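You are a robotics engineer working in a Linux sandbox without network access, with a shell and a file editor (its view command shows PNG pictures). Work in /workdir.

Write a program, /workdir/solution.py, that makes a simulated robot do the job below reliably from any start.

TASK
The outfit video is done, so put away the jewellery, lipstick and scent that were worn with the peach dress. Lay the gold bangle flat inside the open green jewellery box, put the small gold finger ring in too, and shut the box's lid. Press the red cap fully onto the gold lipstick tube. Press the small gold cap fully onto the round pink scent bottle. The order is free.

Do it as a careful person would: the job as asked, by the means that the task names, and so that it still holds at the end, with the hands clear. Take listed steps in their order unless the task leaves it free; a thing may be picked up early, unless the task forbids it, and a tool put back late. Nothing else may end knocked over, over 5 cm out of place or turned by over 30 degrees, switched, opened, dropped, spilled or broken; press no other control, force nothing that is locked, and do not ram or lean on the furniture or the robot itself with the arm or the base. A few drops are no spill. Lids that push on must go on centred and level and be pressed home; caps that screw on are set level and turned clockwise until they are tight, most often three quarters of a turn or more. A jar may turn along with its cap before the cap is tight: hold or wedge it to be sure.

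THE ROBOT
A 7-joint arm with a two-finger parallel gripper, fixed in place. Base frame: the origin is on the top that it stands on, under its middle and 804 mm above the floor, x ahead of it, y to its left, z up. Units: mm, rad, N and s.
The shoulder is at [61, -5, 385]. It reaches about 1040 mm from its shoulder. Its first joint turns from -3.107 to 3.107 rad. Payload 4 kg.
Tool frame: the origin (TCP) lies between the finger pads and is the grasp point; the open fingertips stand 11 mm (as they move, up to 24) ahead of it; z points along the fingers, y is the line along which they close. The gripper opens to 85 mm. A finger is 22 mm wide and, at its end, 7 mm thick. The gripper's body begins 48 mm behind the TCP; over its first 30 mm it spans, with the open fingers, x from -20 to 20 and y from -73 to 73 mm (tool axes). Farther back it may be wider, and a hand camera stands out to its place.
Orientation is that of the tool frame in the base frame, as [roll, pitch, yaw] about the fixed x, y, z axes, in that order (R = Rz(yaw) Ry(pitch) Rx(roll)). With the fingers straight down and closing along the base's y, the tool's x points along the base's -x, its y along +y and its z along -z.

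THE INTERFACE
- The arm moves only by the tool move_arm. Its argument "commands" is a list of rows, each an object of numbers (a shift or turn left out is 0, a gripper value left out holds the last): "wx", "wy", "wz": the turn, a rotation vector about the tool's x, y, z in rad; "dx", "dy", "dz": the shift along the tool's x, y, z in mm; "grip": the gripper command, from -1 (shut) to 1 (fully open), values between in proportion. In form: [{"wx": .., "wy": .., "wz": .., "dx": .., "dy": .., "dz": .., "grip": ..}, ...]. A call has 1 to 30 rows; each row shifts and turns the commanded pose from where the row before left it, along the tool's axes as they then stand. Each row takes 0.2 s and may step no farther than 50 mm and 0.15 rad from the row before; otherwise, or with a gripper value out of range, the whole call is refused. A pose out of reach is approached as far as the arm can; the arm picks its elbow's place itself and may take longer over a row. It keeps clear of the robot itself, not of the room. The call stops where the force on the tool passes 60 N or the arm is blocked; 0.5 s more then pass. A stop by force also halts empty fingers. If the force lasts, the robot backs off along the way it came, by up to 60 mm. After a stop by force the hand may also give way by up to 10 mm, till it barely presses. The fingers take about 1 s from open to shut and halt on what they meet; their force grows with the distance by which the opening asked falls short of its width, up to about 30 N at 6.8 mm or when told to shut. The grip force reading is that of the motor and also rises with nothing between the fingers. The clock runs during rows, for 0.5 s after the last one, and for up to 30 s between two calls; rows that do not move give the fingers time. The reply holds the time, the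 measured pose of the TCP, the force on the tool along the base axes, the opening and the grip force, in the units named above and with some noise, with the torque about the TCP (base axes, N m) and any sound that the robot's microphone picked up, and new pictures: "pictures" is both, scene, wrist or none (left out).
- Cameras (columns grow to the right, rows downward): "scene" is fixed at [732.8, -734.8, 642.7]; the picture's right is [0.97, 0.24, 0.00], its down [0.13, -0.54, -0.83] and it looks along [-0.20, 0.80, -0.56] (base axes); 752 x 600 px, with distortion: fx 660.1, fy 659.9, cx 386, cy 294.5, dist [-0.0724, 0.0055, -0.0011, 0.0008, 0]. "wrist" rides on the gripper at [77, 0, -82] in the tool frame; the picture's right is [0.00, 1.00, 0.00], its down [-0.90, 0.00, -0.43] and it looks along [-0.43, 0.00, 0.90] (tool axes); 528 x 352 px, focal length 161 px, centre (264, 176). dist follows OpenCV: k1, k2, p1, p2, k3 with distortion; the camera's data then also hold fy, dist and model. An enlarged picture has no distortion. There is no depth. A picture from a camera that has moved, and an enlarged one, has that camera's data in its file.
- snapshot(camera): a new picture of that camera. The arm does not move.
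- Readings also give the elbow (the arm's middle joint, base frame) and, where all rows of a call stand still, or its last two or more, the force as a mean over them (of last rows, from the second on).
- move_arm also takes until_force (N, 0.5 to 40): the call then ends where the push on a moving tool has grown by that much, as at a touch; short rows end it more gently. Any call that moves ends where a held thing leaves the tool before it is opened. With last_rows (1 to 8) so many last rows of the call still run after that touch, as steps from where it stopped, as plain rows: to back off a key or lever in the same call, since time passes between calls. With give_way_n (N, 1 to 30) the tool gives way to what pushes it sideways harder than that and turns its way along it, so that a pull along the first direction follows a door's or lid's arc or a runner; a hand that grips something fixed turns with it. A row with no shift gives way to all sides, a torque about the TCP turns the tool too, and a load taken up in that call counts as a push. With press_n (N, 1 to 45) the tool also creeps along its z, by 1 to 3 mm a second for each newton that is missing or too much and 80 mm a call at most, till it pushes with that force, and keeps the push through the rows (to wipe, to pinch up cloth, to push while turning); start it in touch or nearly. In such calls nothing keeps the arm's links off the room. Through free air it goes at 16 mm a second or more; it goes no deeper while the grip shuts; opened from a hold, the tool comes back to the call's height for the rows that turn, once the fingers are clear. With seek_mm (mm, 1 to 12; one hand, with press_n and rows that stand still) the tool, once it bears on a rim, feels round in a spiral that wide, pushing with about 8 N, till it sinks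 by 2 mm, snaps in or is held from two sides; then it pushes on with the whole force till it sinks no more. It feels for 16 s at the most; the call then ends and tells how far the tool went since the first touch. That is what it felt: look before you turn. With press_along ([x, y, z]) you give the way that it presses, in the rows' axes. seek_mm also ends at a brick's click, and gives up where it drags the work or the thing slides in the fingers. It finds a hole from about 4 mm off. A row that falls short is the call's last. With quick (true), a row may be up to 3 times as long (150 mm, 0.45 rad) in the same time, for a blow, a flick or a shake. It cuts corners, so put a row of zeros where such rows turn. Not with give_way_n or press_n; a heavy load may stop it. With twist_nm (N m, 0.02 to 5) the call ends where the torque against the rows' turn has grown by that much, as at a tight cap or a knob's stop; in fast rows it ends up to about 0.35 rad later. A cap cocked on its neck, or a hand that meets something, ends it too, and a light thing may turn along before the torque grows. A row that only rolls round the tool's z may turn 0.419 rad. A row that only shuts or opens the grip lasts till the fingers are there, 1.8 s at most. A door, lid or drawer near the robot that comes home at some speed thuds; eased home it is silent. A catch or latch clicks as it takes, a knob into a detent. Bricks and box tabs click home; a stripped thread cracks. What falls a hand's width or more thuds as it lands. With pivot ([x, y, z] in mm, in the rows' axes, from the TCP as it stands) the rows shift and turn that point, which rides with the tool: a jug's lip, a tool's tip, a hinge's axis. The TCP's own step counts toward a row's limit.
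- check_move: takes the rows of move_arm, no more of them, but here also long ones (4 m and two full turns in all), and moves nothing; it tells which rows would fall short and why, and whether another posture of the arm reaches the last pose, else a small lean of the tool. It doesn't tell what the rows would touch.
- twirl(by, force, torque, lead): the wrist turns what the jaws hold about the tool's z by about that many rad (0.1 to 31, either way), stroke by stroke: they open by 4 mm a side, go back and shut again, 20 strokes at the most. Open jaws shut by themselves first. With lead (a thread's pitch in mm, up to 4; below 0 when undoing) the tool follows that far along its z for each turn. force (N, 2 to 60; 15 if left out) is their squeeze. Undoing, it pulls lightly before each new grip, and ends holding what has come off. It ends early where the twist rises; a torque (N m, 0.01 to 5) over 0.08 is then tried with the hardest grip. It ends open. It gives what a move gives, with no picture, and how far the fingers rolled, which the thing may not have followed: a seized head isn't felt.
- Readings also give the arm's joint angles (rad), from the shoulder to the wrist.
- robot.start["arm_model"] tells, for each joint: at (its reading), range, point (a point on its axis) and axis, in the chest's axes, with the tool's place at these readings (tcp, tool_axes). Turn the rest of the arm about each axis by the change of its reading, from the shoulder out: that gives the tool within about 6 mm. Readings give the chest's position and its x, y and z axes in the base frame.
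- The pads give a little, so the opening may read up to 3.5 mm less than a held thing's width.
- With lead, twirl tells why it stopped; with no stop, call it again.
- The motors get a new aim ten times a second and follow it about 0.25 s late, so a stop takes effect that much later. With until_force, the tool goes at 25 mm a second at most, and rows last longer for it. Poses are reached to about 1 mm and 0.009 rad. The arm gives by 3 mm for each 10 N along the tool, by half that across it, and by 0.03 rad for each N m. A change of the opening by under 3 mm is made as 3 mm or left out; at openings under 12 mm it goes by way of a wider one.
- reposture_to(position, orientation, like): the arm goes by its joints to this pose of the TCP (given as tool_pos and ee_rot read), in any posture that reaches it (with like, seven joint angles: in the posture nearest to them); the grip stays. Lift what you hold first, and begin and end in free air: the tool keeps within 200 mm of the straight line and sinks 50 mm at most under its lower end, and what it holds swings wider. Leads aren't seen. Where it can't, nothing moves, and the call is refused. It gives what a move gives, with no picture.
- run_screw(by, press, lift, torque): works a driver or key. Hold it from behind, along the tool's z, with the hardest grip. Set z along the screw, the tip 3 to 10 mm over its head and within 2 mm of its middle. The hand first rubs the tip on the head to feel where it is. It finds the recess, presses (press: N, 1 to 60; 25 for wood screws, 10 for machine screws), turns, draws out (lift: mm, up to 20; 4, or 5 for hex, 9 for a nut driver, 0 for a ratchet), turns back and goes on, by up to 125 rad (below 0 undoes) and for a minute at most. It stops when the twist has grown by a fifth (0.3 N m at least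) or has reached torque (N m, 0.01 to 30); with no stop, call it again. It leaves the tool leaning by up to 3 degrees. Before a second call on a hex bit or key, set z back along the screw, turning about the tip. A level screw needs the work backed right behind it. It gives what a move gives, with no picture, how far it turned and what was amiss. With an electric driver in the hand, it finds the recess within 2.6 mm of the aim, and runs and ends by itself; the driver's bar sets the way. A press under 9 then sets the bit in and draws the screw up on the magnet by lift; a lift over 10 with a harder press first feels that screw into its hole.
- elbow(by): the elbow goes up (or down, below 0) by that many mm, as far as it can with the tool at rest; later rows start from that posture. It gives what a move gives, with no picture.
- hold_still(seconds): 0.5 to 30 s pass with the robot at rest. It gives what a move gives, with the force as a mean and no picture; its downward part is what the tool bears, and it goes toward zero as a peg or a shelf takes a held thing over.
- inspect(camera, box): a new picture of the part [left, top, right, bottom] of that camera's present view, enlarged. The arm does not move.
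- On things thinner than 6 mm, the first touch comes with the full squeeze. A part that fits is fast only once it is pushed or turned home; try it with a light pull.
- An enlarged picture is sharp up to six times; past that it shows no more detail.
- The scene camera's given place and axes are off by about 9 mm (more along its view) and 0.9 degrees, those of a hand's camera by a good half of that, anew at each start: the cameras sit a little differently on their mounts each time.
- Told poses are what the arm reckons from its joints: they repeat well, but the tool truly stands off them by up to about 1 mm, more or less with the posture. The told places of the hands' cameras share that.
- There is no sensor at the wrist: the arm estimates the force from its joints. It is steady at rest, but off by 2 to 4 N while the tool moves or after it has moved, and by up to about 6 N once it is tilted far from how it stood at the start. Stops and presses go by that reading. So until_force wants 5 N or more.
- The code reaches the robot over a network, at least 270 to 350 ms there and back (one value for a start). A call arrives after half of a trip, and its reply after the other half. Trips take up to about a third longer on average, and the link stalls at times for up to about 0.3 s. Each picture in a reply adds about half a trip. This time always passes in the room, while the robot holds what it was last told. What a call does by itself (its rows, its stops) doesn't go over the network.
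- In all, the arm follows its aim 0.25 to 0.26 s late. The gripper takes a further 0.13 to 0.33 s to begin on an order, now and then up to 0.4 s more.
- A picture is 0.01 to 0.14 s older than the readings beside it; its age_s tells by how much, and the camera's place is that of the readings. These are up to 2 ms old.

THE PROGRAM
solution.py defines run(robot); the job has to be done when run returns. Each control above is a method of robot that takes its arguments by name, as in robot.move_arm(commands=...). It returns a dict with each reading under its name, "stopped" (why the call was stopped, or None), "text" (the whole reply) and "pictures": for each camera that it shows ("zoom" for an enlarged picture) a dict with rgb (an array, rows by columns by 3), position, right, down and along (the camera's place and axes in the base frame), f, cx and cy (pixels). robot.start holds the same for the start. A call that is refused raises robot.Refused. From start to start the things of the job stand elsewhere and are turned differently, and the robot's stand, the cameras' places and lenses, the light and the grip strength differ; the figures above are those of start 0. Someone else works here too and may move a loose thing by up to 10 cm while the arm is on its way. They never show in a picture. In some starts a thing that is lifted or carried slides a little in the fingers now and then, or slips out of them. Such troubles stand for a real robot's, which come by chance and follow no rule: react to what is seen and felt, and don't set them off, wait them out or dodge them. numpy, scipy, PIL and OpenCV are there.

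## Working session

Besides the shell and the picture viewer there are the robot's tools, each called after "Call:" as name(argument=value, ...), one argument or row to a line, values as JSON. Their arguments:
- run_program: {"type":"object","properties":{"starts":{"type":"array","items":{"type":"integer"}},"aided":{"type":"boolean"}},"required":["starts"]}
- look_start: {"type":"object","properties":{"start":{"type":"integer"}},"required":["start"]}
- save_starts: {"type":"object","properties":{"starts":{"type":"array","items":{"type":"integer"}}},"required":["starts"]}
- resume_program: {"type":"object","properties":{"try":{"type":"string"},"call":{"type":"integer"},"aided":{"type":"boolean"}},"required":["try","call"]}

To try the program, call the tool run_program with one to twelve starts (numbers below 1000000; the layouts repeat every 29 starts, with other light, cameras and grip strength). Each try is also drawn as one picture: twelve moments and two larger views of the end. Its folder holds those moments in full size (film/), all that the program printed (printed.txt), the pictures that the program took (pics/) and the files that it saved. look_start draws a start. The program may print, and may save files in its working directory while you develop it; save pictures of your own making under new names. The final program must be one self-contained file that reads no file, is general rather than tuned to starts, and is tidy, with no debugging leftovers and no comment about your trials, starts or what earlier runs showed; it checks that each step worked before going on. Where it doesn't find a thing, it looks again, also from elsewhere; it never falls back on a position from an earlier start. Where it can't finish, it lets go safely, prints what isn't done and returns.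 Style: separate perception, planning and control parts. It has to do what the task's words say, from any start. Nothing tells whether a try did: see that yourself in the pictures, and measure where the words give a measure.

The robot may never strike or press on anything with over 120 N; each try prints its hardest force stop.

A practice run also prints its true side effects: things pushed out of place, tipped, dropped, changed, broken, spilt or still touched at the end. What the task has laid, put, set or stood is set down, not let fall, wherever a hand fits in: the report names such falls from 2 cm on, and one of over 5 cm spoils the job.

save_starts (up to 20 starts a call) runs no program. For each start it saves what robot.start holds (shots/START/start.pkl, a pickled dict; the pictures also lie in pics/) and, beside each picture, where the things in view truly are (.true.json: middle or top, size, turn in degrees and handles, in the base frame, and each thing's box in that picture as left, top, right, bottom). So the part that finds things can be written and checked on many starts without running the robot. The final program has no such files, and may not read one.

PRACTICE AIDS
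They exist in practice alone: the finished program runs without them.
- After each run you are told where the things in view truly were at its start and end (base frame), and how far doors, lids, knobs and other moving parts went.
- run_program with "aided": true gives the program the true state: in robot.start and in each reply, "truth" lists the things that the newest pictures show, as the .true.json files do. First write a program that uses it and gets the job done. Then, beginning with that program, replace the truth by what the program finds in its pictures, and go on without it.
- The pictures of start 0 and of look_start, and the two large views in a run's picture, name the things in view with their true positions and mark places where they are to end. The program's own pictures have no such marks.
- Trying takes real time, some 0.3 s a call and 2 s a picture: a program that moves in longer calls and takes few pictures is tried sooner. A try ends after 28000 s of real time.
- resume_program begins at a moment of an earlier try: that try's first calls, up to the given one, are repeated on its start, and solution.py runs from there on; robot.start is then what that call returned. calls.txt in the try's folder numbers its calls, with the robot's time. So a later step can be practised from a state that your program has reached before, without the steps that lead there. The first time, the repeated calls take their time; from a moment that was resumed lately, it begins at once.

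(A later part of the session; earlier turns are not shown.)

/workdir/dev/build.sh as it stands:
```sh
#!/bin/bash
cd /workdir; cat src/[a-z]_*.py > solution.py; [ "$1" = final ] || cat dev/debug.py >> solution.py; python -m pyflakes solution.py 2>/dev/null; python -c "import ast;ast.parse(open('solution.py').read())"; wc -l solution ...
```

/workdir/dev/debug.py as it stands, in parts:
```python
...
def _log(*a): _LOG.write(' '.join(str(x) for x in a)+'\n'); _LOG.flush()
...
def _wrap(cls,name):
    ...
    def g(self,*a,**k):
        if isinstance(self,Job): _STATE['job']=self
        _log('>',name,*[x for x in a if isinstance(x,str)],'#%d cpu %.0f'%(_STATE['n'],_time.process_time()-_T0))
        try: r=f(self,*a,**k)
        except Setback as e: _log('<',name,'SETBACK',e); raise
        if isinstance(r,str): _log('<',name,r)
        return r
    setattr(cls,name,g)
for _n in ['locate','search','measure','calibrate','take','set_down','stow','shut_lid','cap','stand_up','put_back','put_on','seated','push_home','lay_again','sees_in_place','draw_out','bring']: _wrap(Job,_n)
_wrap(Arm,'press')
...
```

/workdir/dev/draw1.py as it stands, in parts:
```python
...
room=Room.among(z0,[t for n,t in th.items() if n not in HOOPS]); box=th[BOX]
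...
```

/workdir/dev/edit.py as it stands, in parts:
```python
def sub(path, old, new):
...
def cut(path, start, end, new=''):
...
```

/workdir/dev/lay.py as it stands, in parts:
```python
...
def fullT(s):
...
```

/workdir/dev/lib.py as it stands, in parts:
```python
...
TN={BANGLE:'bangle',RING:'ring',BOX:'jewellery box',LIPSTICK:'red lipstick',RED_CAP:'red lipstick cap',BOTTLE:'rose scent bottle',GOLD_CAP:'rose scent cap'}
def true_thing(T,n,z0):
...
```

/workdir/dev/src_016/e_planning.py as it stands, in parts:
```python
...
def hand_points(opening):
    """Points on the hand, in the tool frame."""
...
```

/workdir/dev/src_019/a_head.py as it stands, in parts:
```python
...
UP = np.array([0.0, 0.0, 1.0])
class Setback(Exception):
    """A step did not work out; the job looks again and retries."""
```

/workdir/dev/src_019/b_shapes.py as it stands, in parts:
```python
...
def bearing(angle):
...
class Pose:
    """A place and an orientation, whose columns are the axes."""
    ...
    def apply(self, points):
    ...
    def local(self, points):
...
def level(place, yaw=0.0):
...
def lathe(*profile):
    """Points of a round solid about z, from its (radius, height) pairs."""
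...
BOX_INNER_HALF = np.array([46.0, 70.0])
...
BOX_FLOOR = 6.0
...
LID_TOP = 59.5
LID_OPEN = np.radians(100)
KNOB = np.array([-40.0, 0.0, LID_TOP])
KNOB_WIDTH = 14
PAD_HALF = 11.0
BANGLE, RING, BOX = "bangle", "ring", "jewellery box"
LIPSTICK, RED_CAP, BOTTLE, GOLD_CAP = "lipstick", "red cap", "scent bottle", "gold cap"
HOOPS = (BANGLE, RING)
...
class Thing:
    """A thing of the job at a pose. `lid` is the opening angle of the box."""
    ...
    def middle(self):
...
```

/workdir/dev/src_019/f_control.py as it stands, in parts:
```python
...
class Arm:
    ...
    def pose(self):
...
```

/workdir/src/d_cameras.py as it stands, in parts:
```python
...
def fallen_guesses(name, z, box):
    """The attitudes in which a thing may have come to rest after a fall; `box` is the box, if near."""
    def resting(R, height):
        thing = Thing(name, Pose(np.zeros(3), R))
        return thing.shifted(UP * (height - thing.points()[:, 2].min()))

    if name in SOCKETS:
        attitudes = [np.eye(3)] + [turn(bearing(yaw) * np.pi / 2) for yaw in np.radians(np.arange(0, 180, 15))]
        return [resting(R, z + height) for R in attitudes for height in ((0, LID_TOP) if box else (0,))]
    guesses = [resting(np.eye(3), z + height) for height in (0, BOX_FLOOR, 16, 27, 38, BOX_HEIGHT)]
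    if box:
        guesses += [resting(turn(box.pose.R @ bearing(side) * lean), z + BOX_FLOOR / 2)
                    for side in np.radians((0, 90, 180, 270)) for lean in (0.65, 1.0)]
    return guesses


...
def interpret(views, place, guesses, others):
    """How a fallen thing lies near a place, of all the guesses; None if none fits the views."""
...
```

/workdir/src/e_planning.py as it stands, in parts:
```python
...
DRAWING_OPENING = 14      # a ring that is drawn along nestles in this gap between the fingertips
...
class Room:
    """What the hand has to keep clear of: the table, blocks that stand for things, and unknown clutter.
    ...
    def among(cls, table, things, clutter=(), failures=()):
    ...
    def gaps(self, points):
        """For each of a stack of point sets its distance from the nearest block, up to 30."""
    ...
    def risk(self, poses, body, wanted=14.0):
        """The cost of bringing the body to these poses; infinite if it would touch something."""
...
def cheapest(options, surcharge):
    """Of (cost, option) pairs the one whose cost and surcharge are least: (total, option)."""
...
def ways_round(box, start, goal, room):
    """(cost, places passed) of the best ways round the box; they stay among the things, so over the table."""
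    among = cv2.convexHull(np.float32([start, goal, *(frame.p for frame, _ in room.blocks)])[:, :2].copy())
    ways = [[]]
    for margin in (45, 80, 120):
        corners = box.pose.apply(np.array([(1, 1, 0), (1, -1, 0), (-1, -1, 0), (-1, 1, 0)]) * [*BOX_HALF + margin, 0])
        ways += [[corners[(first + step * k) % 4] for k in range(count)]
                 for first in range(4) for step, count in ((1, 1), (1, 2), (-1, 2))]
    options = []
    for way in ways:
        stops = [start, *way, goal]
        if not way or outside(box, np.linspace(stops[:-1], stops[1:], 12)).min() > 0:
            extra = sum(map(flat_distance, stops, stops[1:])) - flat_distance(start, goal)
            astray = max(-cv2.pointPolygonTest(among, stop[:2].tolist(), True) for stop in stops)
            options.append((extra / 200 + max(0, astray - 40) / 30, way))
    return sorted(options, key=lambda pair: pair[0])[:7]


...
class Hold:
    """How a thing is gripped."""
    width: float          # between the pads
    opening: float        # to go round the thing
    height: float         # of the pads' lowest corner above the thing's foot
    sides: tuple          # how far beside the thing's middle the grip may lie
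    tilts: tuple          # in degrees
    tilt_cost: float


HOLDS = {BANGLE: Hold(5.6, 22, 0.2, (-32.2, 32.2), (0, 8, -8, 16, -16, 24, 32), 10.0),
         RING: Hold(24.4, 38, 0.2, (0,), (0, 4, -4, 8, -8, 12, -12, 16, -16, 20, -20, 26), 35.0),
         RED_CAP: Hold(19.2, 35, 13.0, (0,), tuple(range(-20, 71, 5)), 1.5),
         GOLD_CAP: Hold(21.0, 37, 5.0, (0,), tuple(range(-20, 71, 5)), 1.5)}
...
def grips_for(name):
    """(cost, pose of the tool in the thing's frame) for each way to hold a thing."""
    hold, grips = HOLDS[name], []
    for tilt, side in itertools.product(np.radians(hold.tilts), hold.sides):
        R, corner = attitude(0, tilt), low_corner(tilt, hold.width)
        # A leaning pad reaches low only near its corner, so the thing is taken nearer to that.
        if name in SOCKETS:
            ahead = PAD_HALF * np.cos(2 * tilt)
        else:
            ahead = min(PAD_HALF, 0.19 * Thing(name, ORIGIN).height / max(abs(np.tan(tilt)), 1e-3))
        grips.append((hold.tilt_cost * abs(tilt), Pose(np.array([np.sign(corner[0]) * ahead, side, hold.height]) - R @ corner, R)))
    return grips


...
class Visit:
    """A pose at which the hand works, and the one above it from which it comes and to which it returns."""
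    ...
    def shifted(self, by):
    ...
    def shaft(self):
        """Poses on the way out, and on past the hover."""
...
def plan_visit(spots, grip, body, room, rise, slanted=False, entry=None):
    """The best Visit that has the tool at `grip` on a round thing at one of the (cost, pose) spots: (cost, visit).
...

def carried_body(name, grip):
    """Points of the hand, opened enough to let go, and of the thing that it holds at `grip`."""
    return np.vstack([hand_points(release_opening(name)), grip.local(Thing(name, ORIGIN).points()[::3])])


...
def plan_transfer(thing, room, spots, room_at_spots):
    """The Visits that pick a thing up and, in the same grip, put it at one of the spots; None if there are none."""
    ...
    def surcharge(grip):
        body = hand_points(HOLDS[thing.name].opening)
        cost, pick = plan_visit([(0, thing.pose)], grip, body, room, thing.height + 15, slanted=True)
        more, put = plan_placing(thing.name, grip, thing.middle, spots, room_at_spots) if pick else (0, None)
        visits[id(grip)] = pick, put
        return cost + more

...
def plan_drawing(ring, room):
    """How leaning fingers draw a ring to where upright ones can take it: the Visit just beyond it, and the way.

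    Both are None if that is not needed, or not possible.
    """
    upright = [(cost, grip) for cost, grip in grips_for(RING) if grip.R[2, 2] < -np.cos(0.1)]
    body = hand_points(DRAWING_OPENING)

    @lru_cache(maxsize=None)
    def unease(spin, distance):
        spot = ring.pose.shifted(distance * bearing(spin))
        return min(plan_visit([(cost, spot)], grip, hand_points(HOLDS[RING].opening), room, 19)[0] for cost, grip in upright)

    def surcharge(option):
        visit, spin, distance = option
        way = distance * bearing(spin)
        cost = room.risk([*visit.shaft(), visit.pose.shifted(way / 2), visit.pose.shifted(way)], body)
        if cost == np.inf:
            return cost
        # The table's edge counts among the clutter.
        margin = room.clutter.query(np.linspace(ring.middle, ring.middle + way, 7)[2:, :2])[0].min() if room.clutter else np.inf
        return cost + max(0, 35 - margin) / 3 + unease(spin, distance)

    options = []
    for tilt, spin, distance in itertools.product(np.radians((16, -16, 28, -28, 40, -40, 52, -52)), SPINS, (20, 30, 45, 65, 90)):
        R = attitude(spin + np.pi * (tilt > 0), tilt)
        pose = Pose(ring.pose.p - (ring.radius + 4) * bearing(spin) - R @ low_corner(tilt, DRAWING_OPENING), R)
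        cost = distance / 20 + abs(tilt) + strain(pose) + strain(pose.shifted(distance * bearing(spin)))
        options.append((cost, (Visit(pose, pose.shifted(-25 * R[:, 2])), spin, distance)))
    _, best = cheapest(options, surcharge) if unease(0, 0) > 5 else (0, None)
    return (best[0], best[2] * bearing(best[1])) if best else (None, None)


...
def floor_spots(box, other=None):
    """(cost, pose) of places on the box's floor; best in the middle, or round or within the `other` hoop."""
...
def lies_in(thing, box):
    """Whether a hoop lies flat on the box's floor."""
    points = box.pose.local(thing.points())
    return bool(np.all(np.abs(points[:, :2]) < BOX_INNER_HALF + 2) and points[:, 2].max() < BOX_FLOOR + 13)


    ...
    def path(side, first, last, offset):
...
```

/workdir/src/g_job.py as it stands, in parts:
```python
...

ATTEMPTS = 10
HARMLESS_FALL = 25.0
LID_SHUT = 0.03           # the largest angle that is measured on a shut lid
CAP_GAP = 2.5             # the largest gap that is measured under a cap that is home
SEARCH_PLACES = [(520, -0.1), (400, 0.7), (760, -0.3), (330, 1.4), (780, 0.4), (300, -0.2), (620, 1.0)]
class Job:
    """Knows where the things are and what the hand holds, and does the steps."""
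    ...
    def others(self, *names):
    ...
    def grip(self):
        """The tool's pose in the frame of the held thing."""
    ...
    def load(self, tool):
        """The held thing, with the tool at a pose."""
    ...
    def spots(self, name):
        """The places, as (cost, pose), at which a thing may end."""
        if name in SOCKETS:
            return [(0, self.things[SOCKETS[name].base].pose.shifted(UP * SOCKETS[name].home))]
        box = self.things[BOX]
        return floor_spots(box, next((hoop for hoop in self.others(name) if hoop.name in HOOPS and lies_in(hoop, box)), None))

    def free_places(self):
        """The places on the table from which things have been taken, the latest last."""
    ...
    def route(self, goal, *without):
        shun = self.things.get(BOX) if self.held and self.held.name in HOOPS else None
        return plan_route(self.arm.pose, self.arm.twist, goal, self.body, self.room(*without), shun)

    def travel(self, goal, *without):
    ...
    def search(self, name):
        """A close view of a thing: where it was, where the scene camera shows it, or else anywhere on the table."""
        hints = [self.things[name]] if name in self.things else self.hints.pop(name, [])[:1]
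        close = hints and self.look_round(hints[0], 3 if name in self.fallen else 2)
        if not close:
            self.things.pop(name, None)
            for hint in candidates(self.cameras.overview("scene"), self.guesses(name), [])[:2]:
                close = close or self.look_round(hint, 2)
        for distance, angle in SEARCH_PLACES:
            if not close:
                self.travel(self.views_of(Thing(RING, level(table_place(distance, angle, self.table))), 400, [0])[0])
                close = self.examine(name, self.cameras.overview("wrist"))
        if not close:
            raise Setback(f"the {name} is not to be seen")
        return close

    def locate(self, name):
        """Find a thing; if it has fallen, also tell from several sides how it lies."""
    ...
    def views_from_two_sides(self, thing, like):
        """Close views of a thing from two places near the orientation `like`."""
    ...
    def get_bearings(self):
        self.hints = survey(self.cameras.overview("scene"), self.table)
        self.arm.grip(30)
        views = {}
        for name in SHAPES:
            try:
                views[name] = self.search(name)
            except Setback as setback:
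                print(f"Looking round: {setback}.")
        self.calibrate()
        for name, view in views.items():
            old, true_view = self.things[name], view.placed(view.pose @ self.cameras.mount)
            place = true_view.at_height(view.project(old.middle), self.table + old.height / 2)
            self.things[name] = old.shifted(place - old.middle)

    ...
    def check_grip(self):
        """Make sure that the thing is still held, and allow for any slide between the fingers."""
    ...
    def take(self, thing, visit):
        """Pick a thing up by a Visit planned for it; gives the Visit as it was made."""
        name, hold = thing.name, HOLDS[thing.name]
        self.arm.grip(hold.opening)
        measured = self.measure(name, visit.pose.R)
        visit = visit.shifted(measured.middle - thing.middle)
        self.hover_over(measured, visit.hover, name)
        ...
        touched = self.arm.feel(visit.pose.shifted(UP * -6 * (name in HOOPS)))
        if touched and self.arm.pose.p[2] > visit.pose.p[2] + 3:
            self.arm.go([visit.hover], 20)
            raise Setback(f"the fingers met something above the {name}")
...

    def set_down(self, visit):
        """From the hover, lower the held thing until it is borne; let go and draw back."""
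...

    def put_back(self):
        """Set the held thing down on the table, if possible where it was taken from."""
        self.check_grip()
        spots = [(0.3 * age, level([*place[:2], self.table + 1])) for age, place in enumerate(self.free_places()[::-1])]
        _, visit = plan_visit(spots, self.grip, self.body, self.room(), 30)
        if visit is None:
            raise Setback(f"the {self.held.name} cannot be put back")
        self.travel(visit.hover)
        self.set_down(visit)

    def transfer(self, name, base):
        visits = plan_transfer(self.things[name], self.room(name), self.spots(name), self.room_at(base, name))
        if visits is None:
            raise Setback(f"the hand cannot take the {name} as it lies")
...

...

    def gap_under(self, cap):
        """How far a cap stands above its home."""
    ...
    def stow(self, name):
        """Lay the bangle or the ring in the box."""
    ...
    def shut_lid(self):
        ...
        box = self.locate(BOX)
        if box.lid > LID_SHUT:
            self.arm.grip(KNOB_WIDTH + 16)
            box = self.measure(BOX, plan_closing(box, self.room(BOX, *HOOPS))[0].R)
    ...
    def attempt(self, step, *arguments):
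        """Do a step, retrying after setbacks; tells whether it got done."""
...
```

```bash
cd /workdir/dev; cat lay.py | head -30; cat plan1.py | head -40; python - <<'E'
from lay import *
import numpy as np
for s in range(29):
    T=fullT(s) if callable(fullT) else fullT[s]
    print(s,' '.join('%s %d'%(n[:6].replace(' ','_'),np.hypot(t.pose.p[0]-60,t.pose.p[1])) for n,t in (T[0] if isinstance(T,tuple) else T).items()))
E
```

```text
from lib import *
def fullT(s):
    T=truth(s); z0=T['jewellery box']['foot_top_z'][0]
    loc={'polish tin':(0,0),'red lipstick cap':(-99,382),'rose scent cap':(431,-63)}
    ref=[n for n in loc if n in T]
    if not ref: return T,z0
    ref=ref[0]
    for n,h in [('red lipstick cap',20),('rose scent cap',11)]:
        if n not in T:
            d=Rotation.from_euler('z',T[ref]['yaw']-135,degrees=True).apply([*(np.array(loc[n])-loc[ref]),0])
            T[n]=dict(centre=[T[ref]['centre'][0]+d[0],T[ref]['centre'][1]+d[1],z0+h])
    return T,z0
if __name__=='__main__':
  for s in range(29):
    T,z0=fullT(s); o=[]
    for n in TN:
        if TN[n] not in T: o.append(n[:4]+' ?'); continue
        c=T[TN[n]]['centre']; az=np.degrees(np.arctan2(c[1],c[0]-60))
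        o.append('%s %3d@%4d'%(n[:5],np.hypot(c[0]-60,c[1]),az)+(' y%4d'%((T[TN[n]]['yaw']-az+180)%360-180) if n==BOX else ''))
    print('%2d'%s,int(z0),'|'.join(o))
from lay import *
import time
seat=Pose(np.array([77,0,-81.5]),np.array([[0,1,0],[-.9027,0,-.4301],[-.4301,0,.9027]]).T)
eye=View(np.zeros((352,528,3),np.uint8),seat,161,(264,176))
for s in eval(sys.argv[1]):
    T,z0=fullT(s); th={n:true_thing(T,n,z0) for n in TN if TN[n] in T}; t0=time.time(); o=[]
    oth=lambda *x:[t for n,t in th.items() if n not in x]
    d=lambda v:'%4.1f/%2d'%(twist_of(v.pose),np.degrees(np.arccos(min(1,-v.pose.R[2,2]))))
    for n in (BANGLE,RING,BOX,RED_CAP,GOLD_CAP):
        if n not in th: continue
        try:
            if n==BOX: th[BOX]=replace(th[BOX],lid=0); continue
            base=SOCKETS[n].base if n in SOCKETS else BOX
            spots=floor_spots(th[BOX],th[BANGLE] if n==RING else None) if base==BOX else [(0,th[base].pose.shifted(UP*SOCKETS[n].home))]
            r1=Room.among(z0,oth(n)); r2=Room.among(z0,oth(n,*(HOOPS if base==BOX else [base]))); v=plan_transfer(th[n],r1,spots,r2)[0]
            grip=th[n].pose.inverse()@v.pose; c,w=plan_placing(n,grip,th[n].middle,spots,r2); body=carried_body(n,grip)
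            scr=hand_screens(round(HOLDS[n].width))+Thing(n,grip.inverse()).screens(); pts=th[base].landmark()
            shown=lambda p: shown_share(eye,scr,p.local(pts))
            off=gate_offsets(w.hover,body,th[BOX]) if base==BOX else [45*bearing(a) for a in SPINS[::3]]
            route=lambda p:plan_route(v.hover,twist_of(v.hover),p,body,Room.among(z0,oth(n)),th[BOX] if n in HOOPS else None)
            gate=plan_lookout(w.hover,off,v.hover,lambda p:3*max(0,0.7-shown(p))+route(p)[0],body,r2)
            rt=route(gate)[1]; ps=np.array([(p@grip.inverse()).p for p in [v.hover]+rt])
            o.append('len %3d top %3d out %3d shown %.1f'%(np.linalg.norm(np.diff(ps,axis=0),axis=1).sum(),ps[:,2].max(),outside(th[BOX],ps).min(),shown(gate)))
            if len(sys.argv)>2:
                q=lambda p:tuple(np.round([450-p[1]*.7,720-p[0]*.7]).astype(int).tolist())
                if n==BANGLE:
                    im=np.full((760,800,3),255,np.uint8); cv2.putText(im,str(s),(10,40),0,1.2,(0,0,0),2)
                    for t in th.values():
                        for _,pp in t.parts(): cv2.polylines(im,[cv2.convexHull(np.array([q(p) for p in pp]))],True,(0,0,0))
                    cv2.circle(im,q(SHOULDER),int(200*.7),(200,200,200)); cv2.circle(im,q(SHOULDER),int(720*.7),(200,200,200))
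                c={BANGLE:(255,0,0),RING:(0,0,255)}.get(n,(0,160,0)); cv2.polylines(im,[np.array([q(p) for p in ps])],False,c,2)
                for p in [v.hover]+rt[::3]: cv2.line(im,q(p.p),q(p.p+p.R[:,0]*30),c,1)
                cv2.imwrite('/tmp/r%02d.png'%s,im)
            th[n]=Thing(n,w.pose@grip.inverse())
            if base!=BOX: o[-1]+=' push '+d(plan_pushing(th[n],r2))
        except Setback as e: o.append(n+' FAIL '+str(e))
    print('%2d'%s,' | '.join(o),'%.0fs'%(time.time()-t0))Traceback (most recent call last):
  File "<stdin>", line 5, in <module>
  File "<stdin>", line 5, in <genexpr>
AttributeError: 'dict' object has no attribute 'pose'
```

```bash
cd /workdir/dev; python lay.py | sed 's/  */ /g'
```

```text
 0 -4 bangl 668@ -20|ring 574@ -1|jewel 453@ 12 y 47|lipst 388@ 47|red c 328@ 40|scent 754@ -12|gold 815@ -16
 1 -4 bangl 628@ 40|ring 463@ 23|jewel 436@ 51 y-173|lipst 299@ 39|red c 322@ 97|scent 876@ 28|gold 752@ 30
 2 -4 bangl 625@ 35|ring 514@ 27|jewel 461@ 53 y 70|lipst 297@ 70|red c 325@ 79|scent 787@ 32|gold 840@ 26
 3 -4 bangl 579@ -21|ring 469@ 2|jewel 338@ 8 y 96|lipst 321@ 43|red c 278@ 49|scent 914@ -20|gold 748@ -18
 4 -4 bangl 748@ -5|ring 645@ -1|jewel 593@ -9 y-128|lipst 344@ 46|red c 377@ 40|scent 869@ -20|gold 839@ -13
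 5 -4 bangl 646@ -21|ring 633@ -11|jewel 557@ 2 y 37|lipst 431@ 37|red c 328@ 40|scent 755@ -18|gold 815@ -16
 6 -4 bangl 675@ -12|ring 555@ -4|jewel 509@ 12 y 60|lipst 310@ 4|red c 377@ 40|scent 833@ -24|gold 839@ -13
 7 -4 bangl 639@ 40|ring 658@ 30|jewel 407@ 54 y 40|lipst 492@ 61|red c 322@ 97|scent 846@ 19|gold 752@ 30
 8 0 bangl 414@ 8|ring 340@ 12|jewel 643@ -3 y-173|lipst 900@ 5|red c 920@ -1|scent 257@ 18|gold 243@ -19
 9 -4 bangl 736@ -15|ring 538@ -10|jewel 473@ 4 y 121|lipst 320@ -12|red c 336@ 31|scent 857@ -27|gold 858@ -18
10 -4 bangl 703@ -12|ring 532@ -11|jewel 469@ 1 y 97|lipst 274@ 25|red c 385@ 33|scent 890@ -20|gold 883@ -15
11 -4 bangl 658@ -1|ring 675@ -14|jewel 372@ 22 y-163|lipst 463@ 48|red ?|scent 755@ -11|gold ?
12 0 bangl 729@ 32|ring 626@ 20|jewel 483@ 49 y -84|lipst 249@ 58|red c 320@ 88|scent 957@ 26|gold 796@ 28
13 -4 bangl 572@ -17|ring 719@ -9|jewel 523@ 0 y 168|lipst 371@ 61|red c 328@ 40|scent 873@ -25|gold 815@ -16
14 -4 bangl 801@ -22|ring 642@ -29|jewel 563@ -9 y-116|lipst 343@ 74|red c 278@ 49|scent 650@ -22|gold 748@ -18
15 0 bangl 428@ -11|ring 560@ -7|jewel 602@ 4 y-112|lipst 768@ 2|red c 920@ -1|scent 408@ 0|gold 244@ -19
16 -4 bangl 591@ -21|ring 539@ -7|jewel 340@ -1 y -47|lipst 260@ 22|red c 278@ 49|scent 714@ -28|gold 747@ -18
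17 -4 bangl 684@ -2|ring 572@ -26|jewel 517@ 13 y -73|lipst 324@ 36|red c 385@ 33|scent 817@ -23|gold 883@ -15
18 0 bangl 772@ -24|ring 345@ -20|jewel 405@ 14 y 51|lipst 277@ -3|red c 288@ 29|scent 853@ -33|gold 837@ -21
19 -4 bangl 667@ -20|ring 481@ -21|jewel 388@ 24 y -77|lipst 501@ 13|red c 328@ 40|scent 599@ -9|gold 815@ -16
20 -4 bangl 490@ -16|ring 596@ -28|jewel 289@ 19 y 35|lipst 264@ 66|red c 278@ 49|scent 733@ -26|gold 748@ -18
21 -4 bangl 626@ -16|ring 484@ -11|jewel 327@ 19 y 22|lipst 268@ -13|red c 279@ 39|scent 888@ -30|gold 792@ -19
22 0 bangl 703@ -16|ring 403@ -20|jewel 452@ -4 y -16|lipst 288@ 2|red c 288@ 29|scent 959@ -30|gold 837@ -21
23 -4 bangl 747@ -8|ring 653@ -2|jewel 503@ 7 y 139|lipst 465@ 33|red c 378@ 40|scent 617@ -17|gold 839@ -13
24 -4 bangl 733@ -11|ring 605@ -4|jewel 462@ 6 y 12|lipst 456@ 28|red c 328@ 40|scent 857@ -21|gold 815@ -16
25 -4 bangl 580@ -7|ring 535@ 0|jewel 392@ 0 y-130|lipst 467@ 9|red c 328@ 40|scent 596@ -20|gold 815@ -16
26 -4 bangl 552@ 0|ring 453@ 11|jewel 407@ -1 y-131|lipst 434@ 27|red c 328@ 40|scent 910@ -19|gold 815@ -16
27 -4 bangl 733@ -6|ring 615@ 0|jewel 466@ 4 y 147|lipst 454@ 24|red c 385@ 33|scent 847@ -21|gold 883@ -15
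28 -4 bangl 636@ -15|ring 607@ -5|jewel 329@ 11 y -5|lipst 394@ 45|red ?|scent 771@ -25|gold ?
```

```bash
cd /workdir; rm -rf dev/src_020; cp -r src dev/src_020; cat dev/edit.py; cat dev/draw1.py; python - <<'E'
import sys; sys.path.insert(0,'dev')
from edit import *
# --- planning
sub(P,'''    tilts: tuple          # in degrees
    tilt_cost: float
''','''    tilts: tuple          # in degrees
    tilt_cost: float
    slides: tuple = ()    # how far off the pads' middle an upright grip may also lie
''')
sub(P,'''(0, 4, -4, 8, -8, 12, -12, 16, -16, 20, -20, 26), 35.0),''','''(0, 4, -4, 8, -8, 12, -12, 16, -16, 20, -20, 26), 35.0, (-6, 6)),''')
sub(P,'''        grips.append((hold.tilt_cost * abs(tilt), Pose(np.array([np.sign(corner[0]) * ahead, side, hold.height]) - R @ corner, R)))
    return grips
''','''        grip = Pose(np.array([np.sign(corner[0]) * ahead, side, hold.height]) - R @ corner, R)
        grips.append((hold.tilt_cost * abs(tilt), grip))
        grips += [(abs(slide) / 4, grip.shifted([slide, 0, 0])) for slide in hold.slides if tilt == 0]
    return grips
''')
sub(P,'''        body = hand_points(HOLDS[thing.name].opening)
        cost, pick =''','''        body = gripping_body(thing.name)
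        cost, pick =''')
sub(P,'''def carried_body(name, grip):''','''def gripping_body(name):
    """Points of the hand that goes round a thing and closes on it."""
    shut = hand_points(round(HOLDS[name].width))
    return np.vstack([hand_points(HOLDS[name].opening), shut[shut[:, 2] > 0]])


def carried_body(name, grip):''')
cut(P,'''    upright = [(cost, grip) for cost, grip in grips_for(RING)''','''    options = []
    for tilt, spin, distance in''','''    upright = [(cost, grip) for cost, grip in grips_for(RING) if grip.R[2, 2] < -np.cos(0.1)]
    body, core = hand_points(DRAWING_OPENING), ring.middle + lathe((ring.radius - 3, 0))

    @lru_cache(maxsize=None)
    def unease(spin, distance):
        spot = ring.pose.shifted(distance * bearing(spin))
        return min(plan_visit([(cost, spot)], grip, gripping_body(RING), room, 19)[0] for cost, grip in upright)

    def surcharge(option):
        visit, spin, distance = option
        way = distance * bearing(spin)
        if np.any(room.gaps(np.linspace(core, core + way, 20)) < np.linspace(0.1, 6, 20)):
            return np.inf
        cost = room.risk([*visit.shaft(), visit.pose.shifted(way / 2), visit.pose.shifted(way)], body)
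        if cost == np.inf:
            return cost
        # The table's edge counts among the clutter.
        margin = room.clutter.query(np.linspace(ring.middle, ring.middle + way, 7)[2:, :2])[0].min() if room.clutter else np.inf
        return cost + max(0, 35 - margin) / 3 + unease(spin, distance)

''')
sub(P,'''    _, best = cheapest(options, surcharge) if unease(0, 0) > 5 else (0, None)
    return (best[0], best[2] * bearing(best[1])) if best else (None, None)
''','''    cost, best = cheapest(options, surcharge) if unease(0, 0) > 6 else (np.inf, None)
    return (best[0], best[2] * bearing(best[1])) if cost < unease(0, 0) else (None, None)
''')
sub(P,'''    """Whether a hoop lies flat on the box's floor."""
    points = box.pose.local(thing.points())
    return bool(np.all(np.abs(points[:, :2]) < BOX_INNER_HALF + 2) and points[:, 2].max() < BOX_FLOOR + 13)
''','''    """Whether a hoop lies on the box's floor, and flat if it is the bangle."""
    points = box.pose.local(thing.points())
    top = BOX_FLOOR + (13 if thing.name == BANGLE else 30)
    return bool(np.all(np.abs(points[:, :2]) < BOX_INNER_HALF + 2) and points[:, 2].max() < top)
''')
E
sed -n '/^def plan_drawing/,/^def plan_pushing/p' src/e_planning.py | sed -n 22,40p
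```

```text
def sub(path, old, new):
    s=open(path).read(); assert s.count(old)==1,(path,s.count(old),old[:70]); open(path,'w').write(s.replace(old,new))
def cut(path, start, end, new=''):
    s=open(path).read(); assert s.count(start)==1,(path,s.count(start),start); a=s.index(start); b=s.index(end,a+1) if end else len(s); open(path,'w').write(s[:a]+new+s[b:])
B,V,C,P,F,J=['src/%s.py'%n for n in ('b_shapes','c_vision','d_cameras','e_planning','f_control','g_job')]
from lay import *
import time
np.set_printoptions(precision=1,suppress=True)
T,z0=fullT(15); th={n:true_thing(T,n,z0) for n in TN if TN[n] in T}
room=Room.among(z0,[t for n,t in th.items() if n not in HOOPS]); box=th[BOX]
for x,y in [(126,-6),(100,0),(75,20),(70,70),(140,0),(150,0),(0,95),(-70,0),(-250,0),(0,-300)]:
    r=Thing(RING,level(box.pose.apply([x,y,0]))); t0=time.time(); v,w=plan_drawing(r,room)
    print(x,y,'r%d'%flat_distance(r.middle,SHOULDER),v and (box.pose.local(r.middle+w),'tilt %.0f twist %.1f'%(np.degrees(np.arccos(-v.pose.R[2,2])),twist_of(v.pose))),'%.1fs'%(time.time()-t0))
        # The table's edge counts among the clutter.
        margin = room.clutter.query(np.linspace(ring.middle, ring.middle + way, 7)[2:, :2])[0].min() if room.clutter else np.inf
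        return cost + max(0, 35 - margin) / 3 + unease(spin, distance)

    options = []
    for tilt, spin, distance in itertools.product(np.radians((16, -16, 28, -28, 40, -40, 52, -52)), SPINS, (20, 30, 45, 65, 90)):
        R = attitude(spin + np.pi * (tilt > 0), tilt)
        pose = Pose(ring.pose.p - (ring.radius + 4) * bearing(spin) - R @ low_corner(tilt, DRAWING_OPENING), R)
        cost = distance / 20 + abs(tilt) + strain(pose) + strain(pose.shifted(distance * bearing(spin)))
        options.append((cost, (Visit(pose, pose.shifted(-25 * R[:, 2])), spin, distance)))
    cost, best = cheapest(options, surcharge) if unease(0, 0) > 6 else (np.inf, None)
    return (best[0], best[2] * bearing(best[1])) if cost < unease(0, 0) else (None, None)


def plan_pushing(cap, room):
```

```bash
cd /workdir; python - <<'E'
import sys; sys.path.insert(0,'dev')
from edit import *
sub(P,"lathe((ring.radius - 3, 0))","lathe((ring.radius - 4, 0))")
sub(P,"""        if np.any(room.gaps(np.linspace(core, core + way, 20)) < np.linspace(0.1, 6, 20)):
""","""        if room.gaps(np.linspace(core, core + way, 20)).min() < 0.5:
""")
sub(C,'''        return [resting(R, z + height) for R in attitudes for height in ((0, LID_TOP) if box else (0,))]
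''','''        heights = (0, BOX_FLOOR if box.lid > LID_SHUT else LID_TOP) if box else (0,)
        return [resting(R, z + height) for R in attitudes for height in heights]
''')
sub(B,'''LID_OPEN = np.radians(100)
''','''LID_OPEN = np.radians(100)
LID_SHUT = 0.03           # the largest angle that is measured on a shut lid
''')
sub(J,'''ATTEMPTS = 10
HARMLESS_FALL = 25.0
LID_SHUT = 0.03           # the largest angle that is measured on a shut lid
''','''ROUNDS, ATTEMPTS = 3, 4
HARMLESS_FALL = 25.0
''')
sub(J,'''        shun = self.things.get(BOX) if self.held and self.held.name in HOOPS else None
''','''        box = self.things.get(BOX)
        shun = box if self.held and box and box.lid > LID_SHUT else None
''')
sub(J,'''        if not close:
            raise Setback(f"the {name} is not to be seen")
''','''        if not close:
            if name in HOLDS:
                self.fallen.setdefault(name, 0.0)
            raise Setback(f"the {name} is not to be seen")
''')
sub(J,'''        if touched and self.arm.pose.p[2] > visit.pose.p[2] + 3:
''','''        if touched and self.arm.pose.p[2] > visit.pose.p[2] + 3 + max(0, self.table - measured.pose.p[2]):
''')
cut(J,'''    def put_back(self):''','''    def transfer(self''','''    def put_back(self):
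        """Set the held thing down where a thing was taken from, or else right below."""
        self.check_grip()
        spots = [(0.3 * age, level([*place[:2], self.table + 1])) for age, place in enumerate(self.free_places()[::-1])]
        _, visit = plan_visit(spots, self.grip, self.body, self.room(), 30)
        if visit and self.route(visit.hover)[1]:
            self.travel(visit.hover)
        else:
            height = self.load(self.arm.pose).pose.p[2] - self.table
            visit = Visit(self.arm.pose.shifted(UP * -height), self.arm.pose)
        self.set_down(visit)

''')
sub(J,'''    def gap_under(self, cap):''','''    def is_stowed(self, name):
        """Whether a hoop is seen to lie in the box, near where it is thought to be."""
        box, thought = self.things[BOX], self.things.get(name)
        if not thought:
            return False
        flat = Thing(name, level([*thought.middle[:2], box.pose.p[2] + BOX_FLOOR]))
        hoop = interpret(self.views_from_two_sides(flat, self.arm.pose.R), thought.middle, [flat, thought], self.others(name))
        self.things[name] = hoop or thought
        return bool(hoop) and lies_in(hoop, box)

    def gap_under(self, cap):''')
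cut(J,'''        box = self.things[BOX]
        self.things[name] = Thing(name, level([*self.things[name].middle[:2]''','''        if box.lid > LID_SHUT:
            self.arm.grip(KNOB_WIDTH + 16)''','''        if not self.is_stowed(name):
            raise Setback(f"the {name} does not lie properly in the box")
        self.fallen[name] = 0.0

    def shut_lid(self, _):
        """Make sure that both hoops are in the box, and ease the lid down by its knob."""
        box = self.locate(BOX)
        for name in HOOPS:
            if box.lid > LID_SHUT and not self.is_stowed(name):
                self.stow(name)
                box = self.locate(BOX)
''')
cut(J,'''            except Setback as setback:
                print(f"Setback: {setback}.")''',None,'''            except Exception as trouble:    # whatever it is, the hand must not be left holding or touching anything
                print(f"Setback: {trouble}.")
                self.failures.append(self.arm.pose)
        return False


def run(robot):
    job = Job(robot)
    job.attempt(job.get_bearings)
    left = {BANGLE: (job.stow, "the bangle is not in the box"), RING: (job.stow, "the ring is not in the box"),
            BOX: (job.shut_lid, "the lid is not shut"),
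            RED_CAP: (job.cap, "the lipstick is not capped"), GOLD_CAP: (job.cap, "the scent is not capped")}
    for _ in range(ROUNDS):
        for name, (step, _) in list(left.items()):
            is_due = name != BOX or left.keys().isdisjoint(HOOPS)
            if is_due and job.attempt(step, name):
                del left[name]
    undone = [what for _, what in left.values()] + ["the hand is not clear"] * (not job.attempt(job.withdraw))
    print("Not done: " + "; ".join(undone) + "." if undone else "All done.")
''')
E
sed -n '/def stow/,/def put_on/p' src/g_job.py; cd dev; export OMP_NUM_THREADS=1; cat lib.py | head -12; cd ..; dev/build.sh; cd dev; python draw1.py
```

```text
    def stow(self, name):
        """Lay the bangle or the ring in the box."""
        hoop = self.locate(name)
        if BOX not in self.things or not lies_in(hoop, self.things[BOX]):
            if name == RING:
                self.draw_out(hoop)
            self.set_down(self.bring(name, BOX))
        elif self.fallen.get(name, 0) > HARMLESS_FALL:
            self.lay_again(hoop)
        if not self.is_stowed(name):
            raise Setback(f"the {name} does not lie properly in the box")
        self.fallen[name] = 0.0

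    def shut_lid(self, _):
        """Make sure that both hoops are in the box, and ease the lid down by its knob."""
        box = self.locate(BOX)
        for name in HOOPS:
            if box.lid > LID_SHUT and not self.is_stowed(name):
                self.stow(name)
                box = self.locate(BOX)
        if box.lid > LID_SHUT:
            self.arm.grip(KNOB_WIDTH + 16)
            box = self.measure(BOX, plan_closing(box, self.room(BOX, *HOOPS))[0].R)
            above, first, *arc = plan_closing(box, self.room(BOX, *HOOPS))
            self.hover_over(box, above)
            self.lids = (LID_OPEN, 0.0)
            if self.arm.feel(first):
                raise Setback("the fingers met the lid")
            self.arm.settle(first, 1.0, 2)
            self.arm.grip(0)
            if abs(self.arm.opening - KNOB_WIDTH) > 4.5:
                self.arm.grip(KNOB_WIDTH + 16)
                raise Setback("the fingers did not close on the knob")
            self.arm.follow(arc[:-1], 5)
            self.arm.feel(arc[-1].shifted(UP * -6), 1.0)
            self.things[BOX], short = replace(box, lid=0.0), self.arm.pose.p[2] - arc[-1].p[2]
            self.arm.grip(KNOB_WIDTH + 16)
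            self.arm.rise(50)
            if short > 6:
                raise Setback("the lid did not come right down")
        if self.measure(BOX, self.arm.pose.R).lid > LID_SHUT:
            raise Setback("the lid is not shut")

    def put_on(self, name):
import sys,glob; sys.path.insert(0,'/workdir/dev')
exec(''.join(open(f).read() for f in sorted(glob.glob('/workdir/src/[a-z]_*.py'))))
from data import *
TN={BANGLE:'bangle',RING:'ring',BOX:'jewellery box',LIPSTICK:'red lipstick',RED_CAP:'red lipstick cap',BOTTLE:'rose scent bottle',GOLD_CAP:'rose scent cap'}
def true_thing(T,n,z0):
    t=T[TN[n]]; return Thing(n,Pose(np.array([*t['centre'][:2],z0],float),turn([0,0,np.radians(t['yaw']) if n==BOX else 0])))
def remounted(camera, mount): return camera @ Pose(mount[:3], turn(mount[3:]))
def overlay(view,things,zoom=1):
    im=cv2.resize(view.rgb,None,fx=zoom,fy=zoom,interpolation=cv2.INTER_CUBIC)
    for t in things:
        o=trace(view,t,2.5,())
        if not o: continue
1998 solution.py
126 -6 r560 (array([156. ,  -4.4,   1.9]), 'tilt 52 twist 1.9') 0.8s
100 0 r571 (array([164.9,   3.4,   1.9]), 'tilt 40 twist -1.4') 1.0s
75 20 r597 None 0.3s
70 70 r647 None 0.3s
140 0 r564 None 0.1s
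150 0 r562 None 0.1s
0 95 r691 None 0.1s
-70 0 r633 None 0.1s
-250 0 r736 None 0.1s
0 -300 r346 None 0.1s
```

```bash
cd /workdir; python - <<'E'
import sys; sys.path.insert(0,'dev')
from edit import *
sub('dev/debug.py',"""        except Setback as e: _log('<',name,'SETBACK',e); raise
""","""        except Setback as e: _log('<',name,'SETBACK',e); raise
        except Exception: _log('<',name,'CRASH',_tb.format_exc()); raise
""")
sub('dev/debug.py',"'draw_out','bring']","'draw_out','bring','is_stowed','get_bearings','withdraw']")
E
cat > dev/map1.py <<'E'
from lay import *
s=int(sys.argv[1])
T,z0=fullT(s); th={n:true_thing(T,n,z0) for n in TN if TN[n] in T}; box=th[BOX]
room=Room.among(z0,[t for n,t in th.items() if n not in HOOPS]); spots=floor_spots(box)
print('layout',s)
for x in (130,100,80,67,33,15,0,-15,-33,-67,-72,-85,-110):
    o=''
    for y in (-120,-100,-92.2,-57,-30,0,30,57,92.2,100,120):
        inside=abs(x)<34 and abs(y)<58
        r=Thing(RING,level(box.pose.apply([x,y,BOX_FLOOR*inside])))
        if inside:
            v=plan_transfer(r,room,[(0,r.pose)],room)
        else:
            v,w=plan_drawing(r,room)
            if v: o+='   D'; continue
            v=plan_transfer(r,room,spots,room)
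        o+='   X' if not v else '%4s'%(('i' if inside else '')+str(round(np.degrees(np.arccos(min(1,-v[0].pose.R[2,2]))))))
    print('%4d'%x,o,flush=True)
E
cd dev; export OMP_NUM_THREADS=1; (timeout 560 python map1.py 20 > /tmp/m20.txt &  timeout 560 python map1.py 0 > /tmp/m0.txt; wait); paste /tmp/m0.txt /tmp/m20.txt
```

```text
layout 0	layout 20
 130    0   0   0   D   D   D   D   D   0   0   0	 130    0   0   4   D   D   D   D   D   0   0   0
 100    0   D   D   D   D   D   D   D   D   D   0	 100    0   D   D   D   D   D   D   D   D   D   0
  80    4  26   X   X   X   X   X   X   X   D   4	  80    0   D   X   X   X   X   X   X   X   D   0
  67    4  26   X   X   X   X   X   X   X  26   4	  67    0   X   X   X   X   X   X   X   X   X  16
  33    0   0   X   X   X   X   X   X   X   0   0	  33    0   0   X   X   X   X   X   X   X   0   0
  15    0   0   0   X   X i12   X   X   0   0   0	  15    0   0   X   X   X i12   X   X   X   0   8
   0    0   0   X   X   X  i0   X   X   X   0   0	   0    0   0   X   X   X  i0   X   X   X   X   D
 -15    0   0   0   X   X  i0   X   X   0   0   0	 -15    0   0   X   X   X  i0   X   X   X  12   D
 -33    0   0   0   X   X   X   X   X   0   0   0	 -33    0   0   0   X   X   X   X   X   X  12   D
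 -67    0   0   0   0   0   0   0   0   0   0   0	 -67    0   0   0   0   X   X   X   X  16  16  16
 -72    0   0   0   0   0   0   0   0   0   0   0	 -72    0   0   0   0   X   X   X   X  16  16  16
 -85    0   0   0   0   0   0   0   0   0   0   0	 -85    0   0   0   0   4   8  12  16  16  20  20
-110    0   0   0   0   0   0   0   0   0   0   0	-110    0   0   0   0   D   D   D  16  20   X   X
```

```bash
cd /workdir; dev/build.sh
```

```text
1999 solution.py
```

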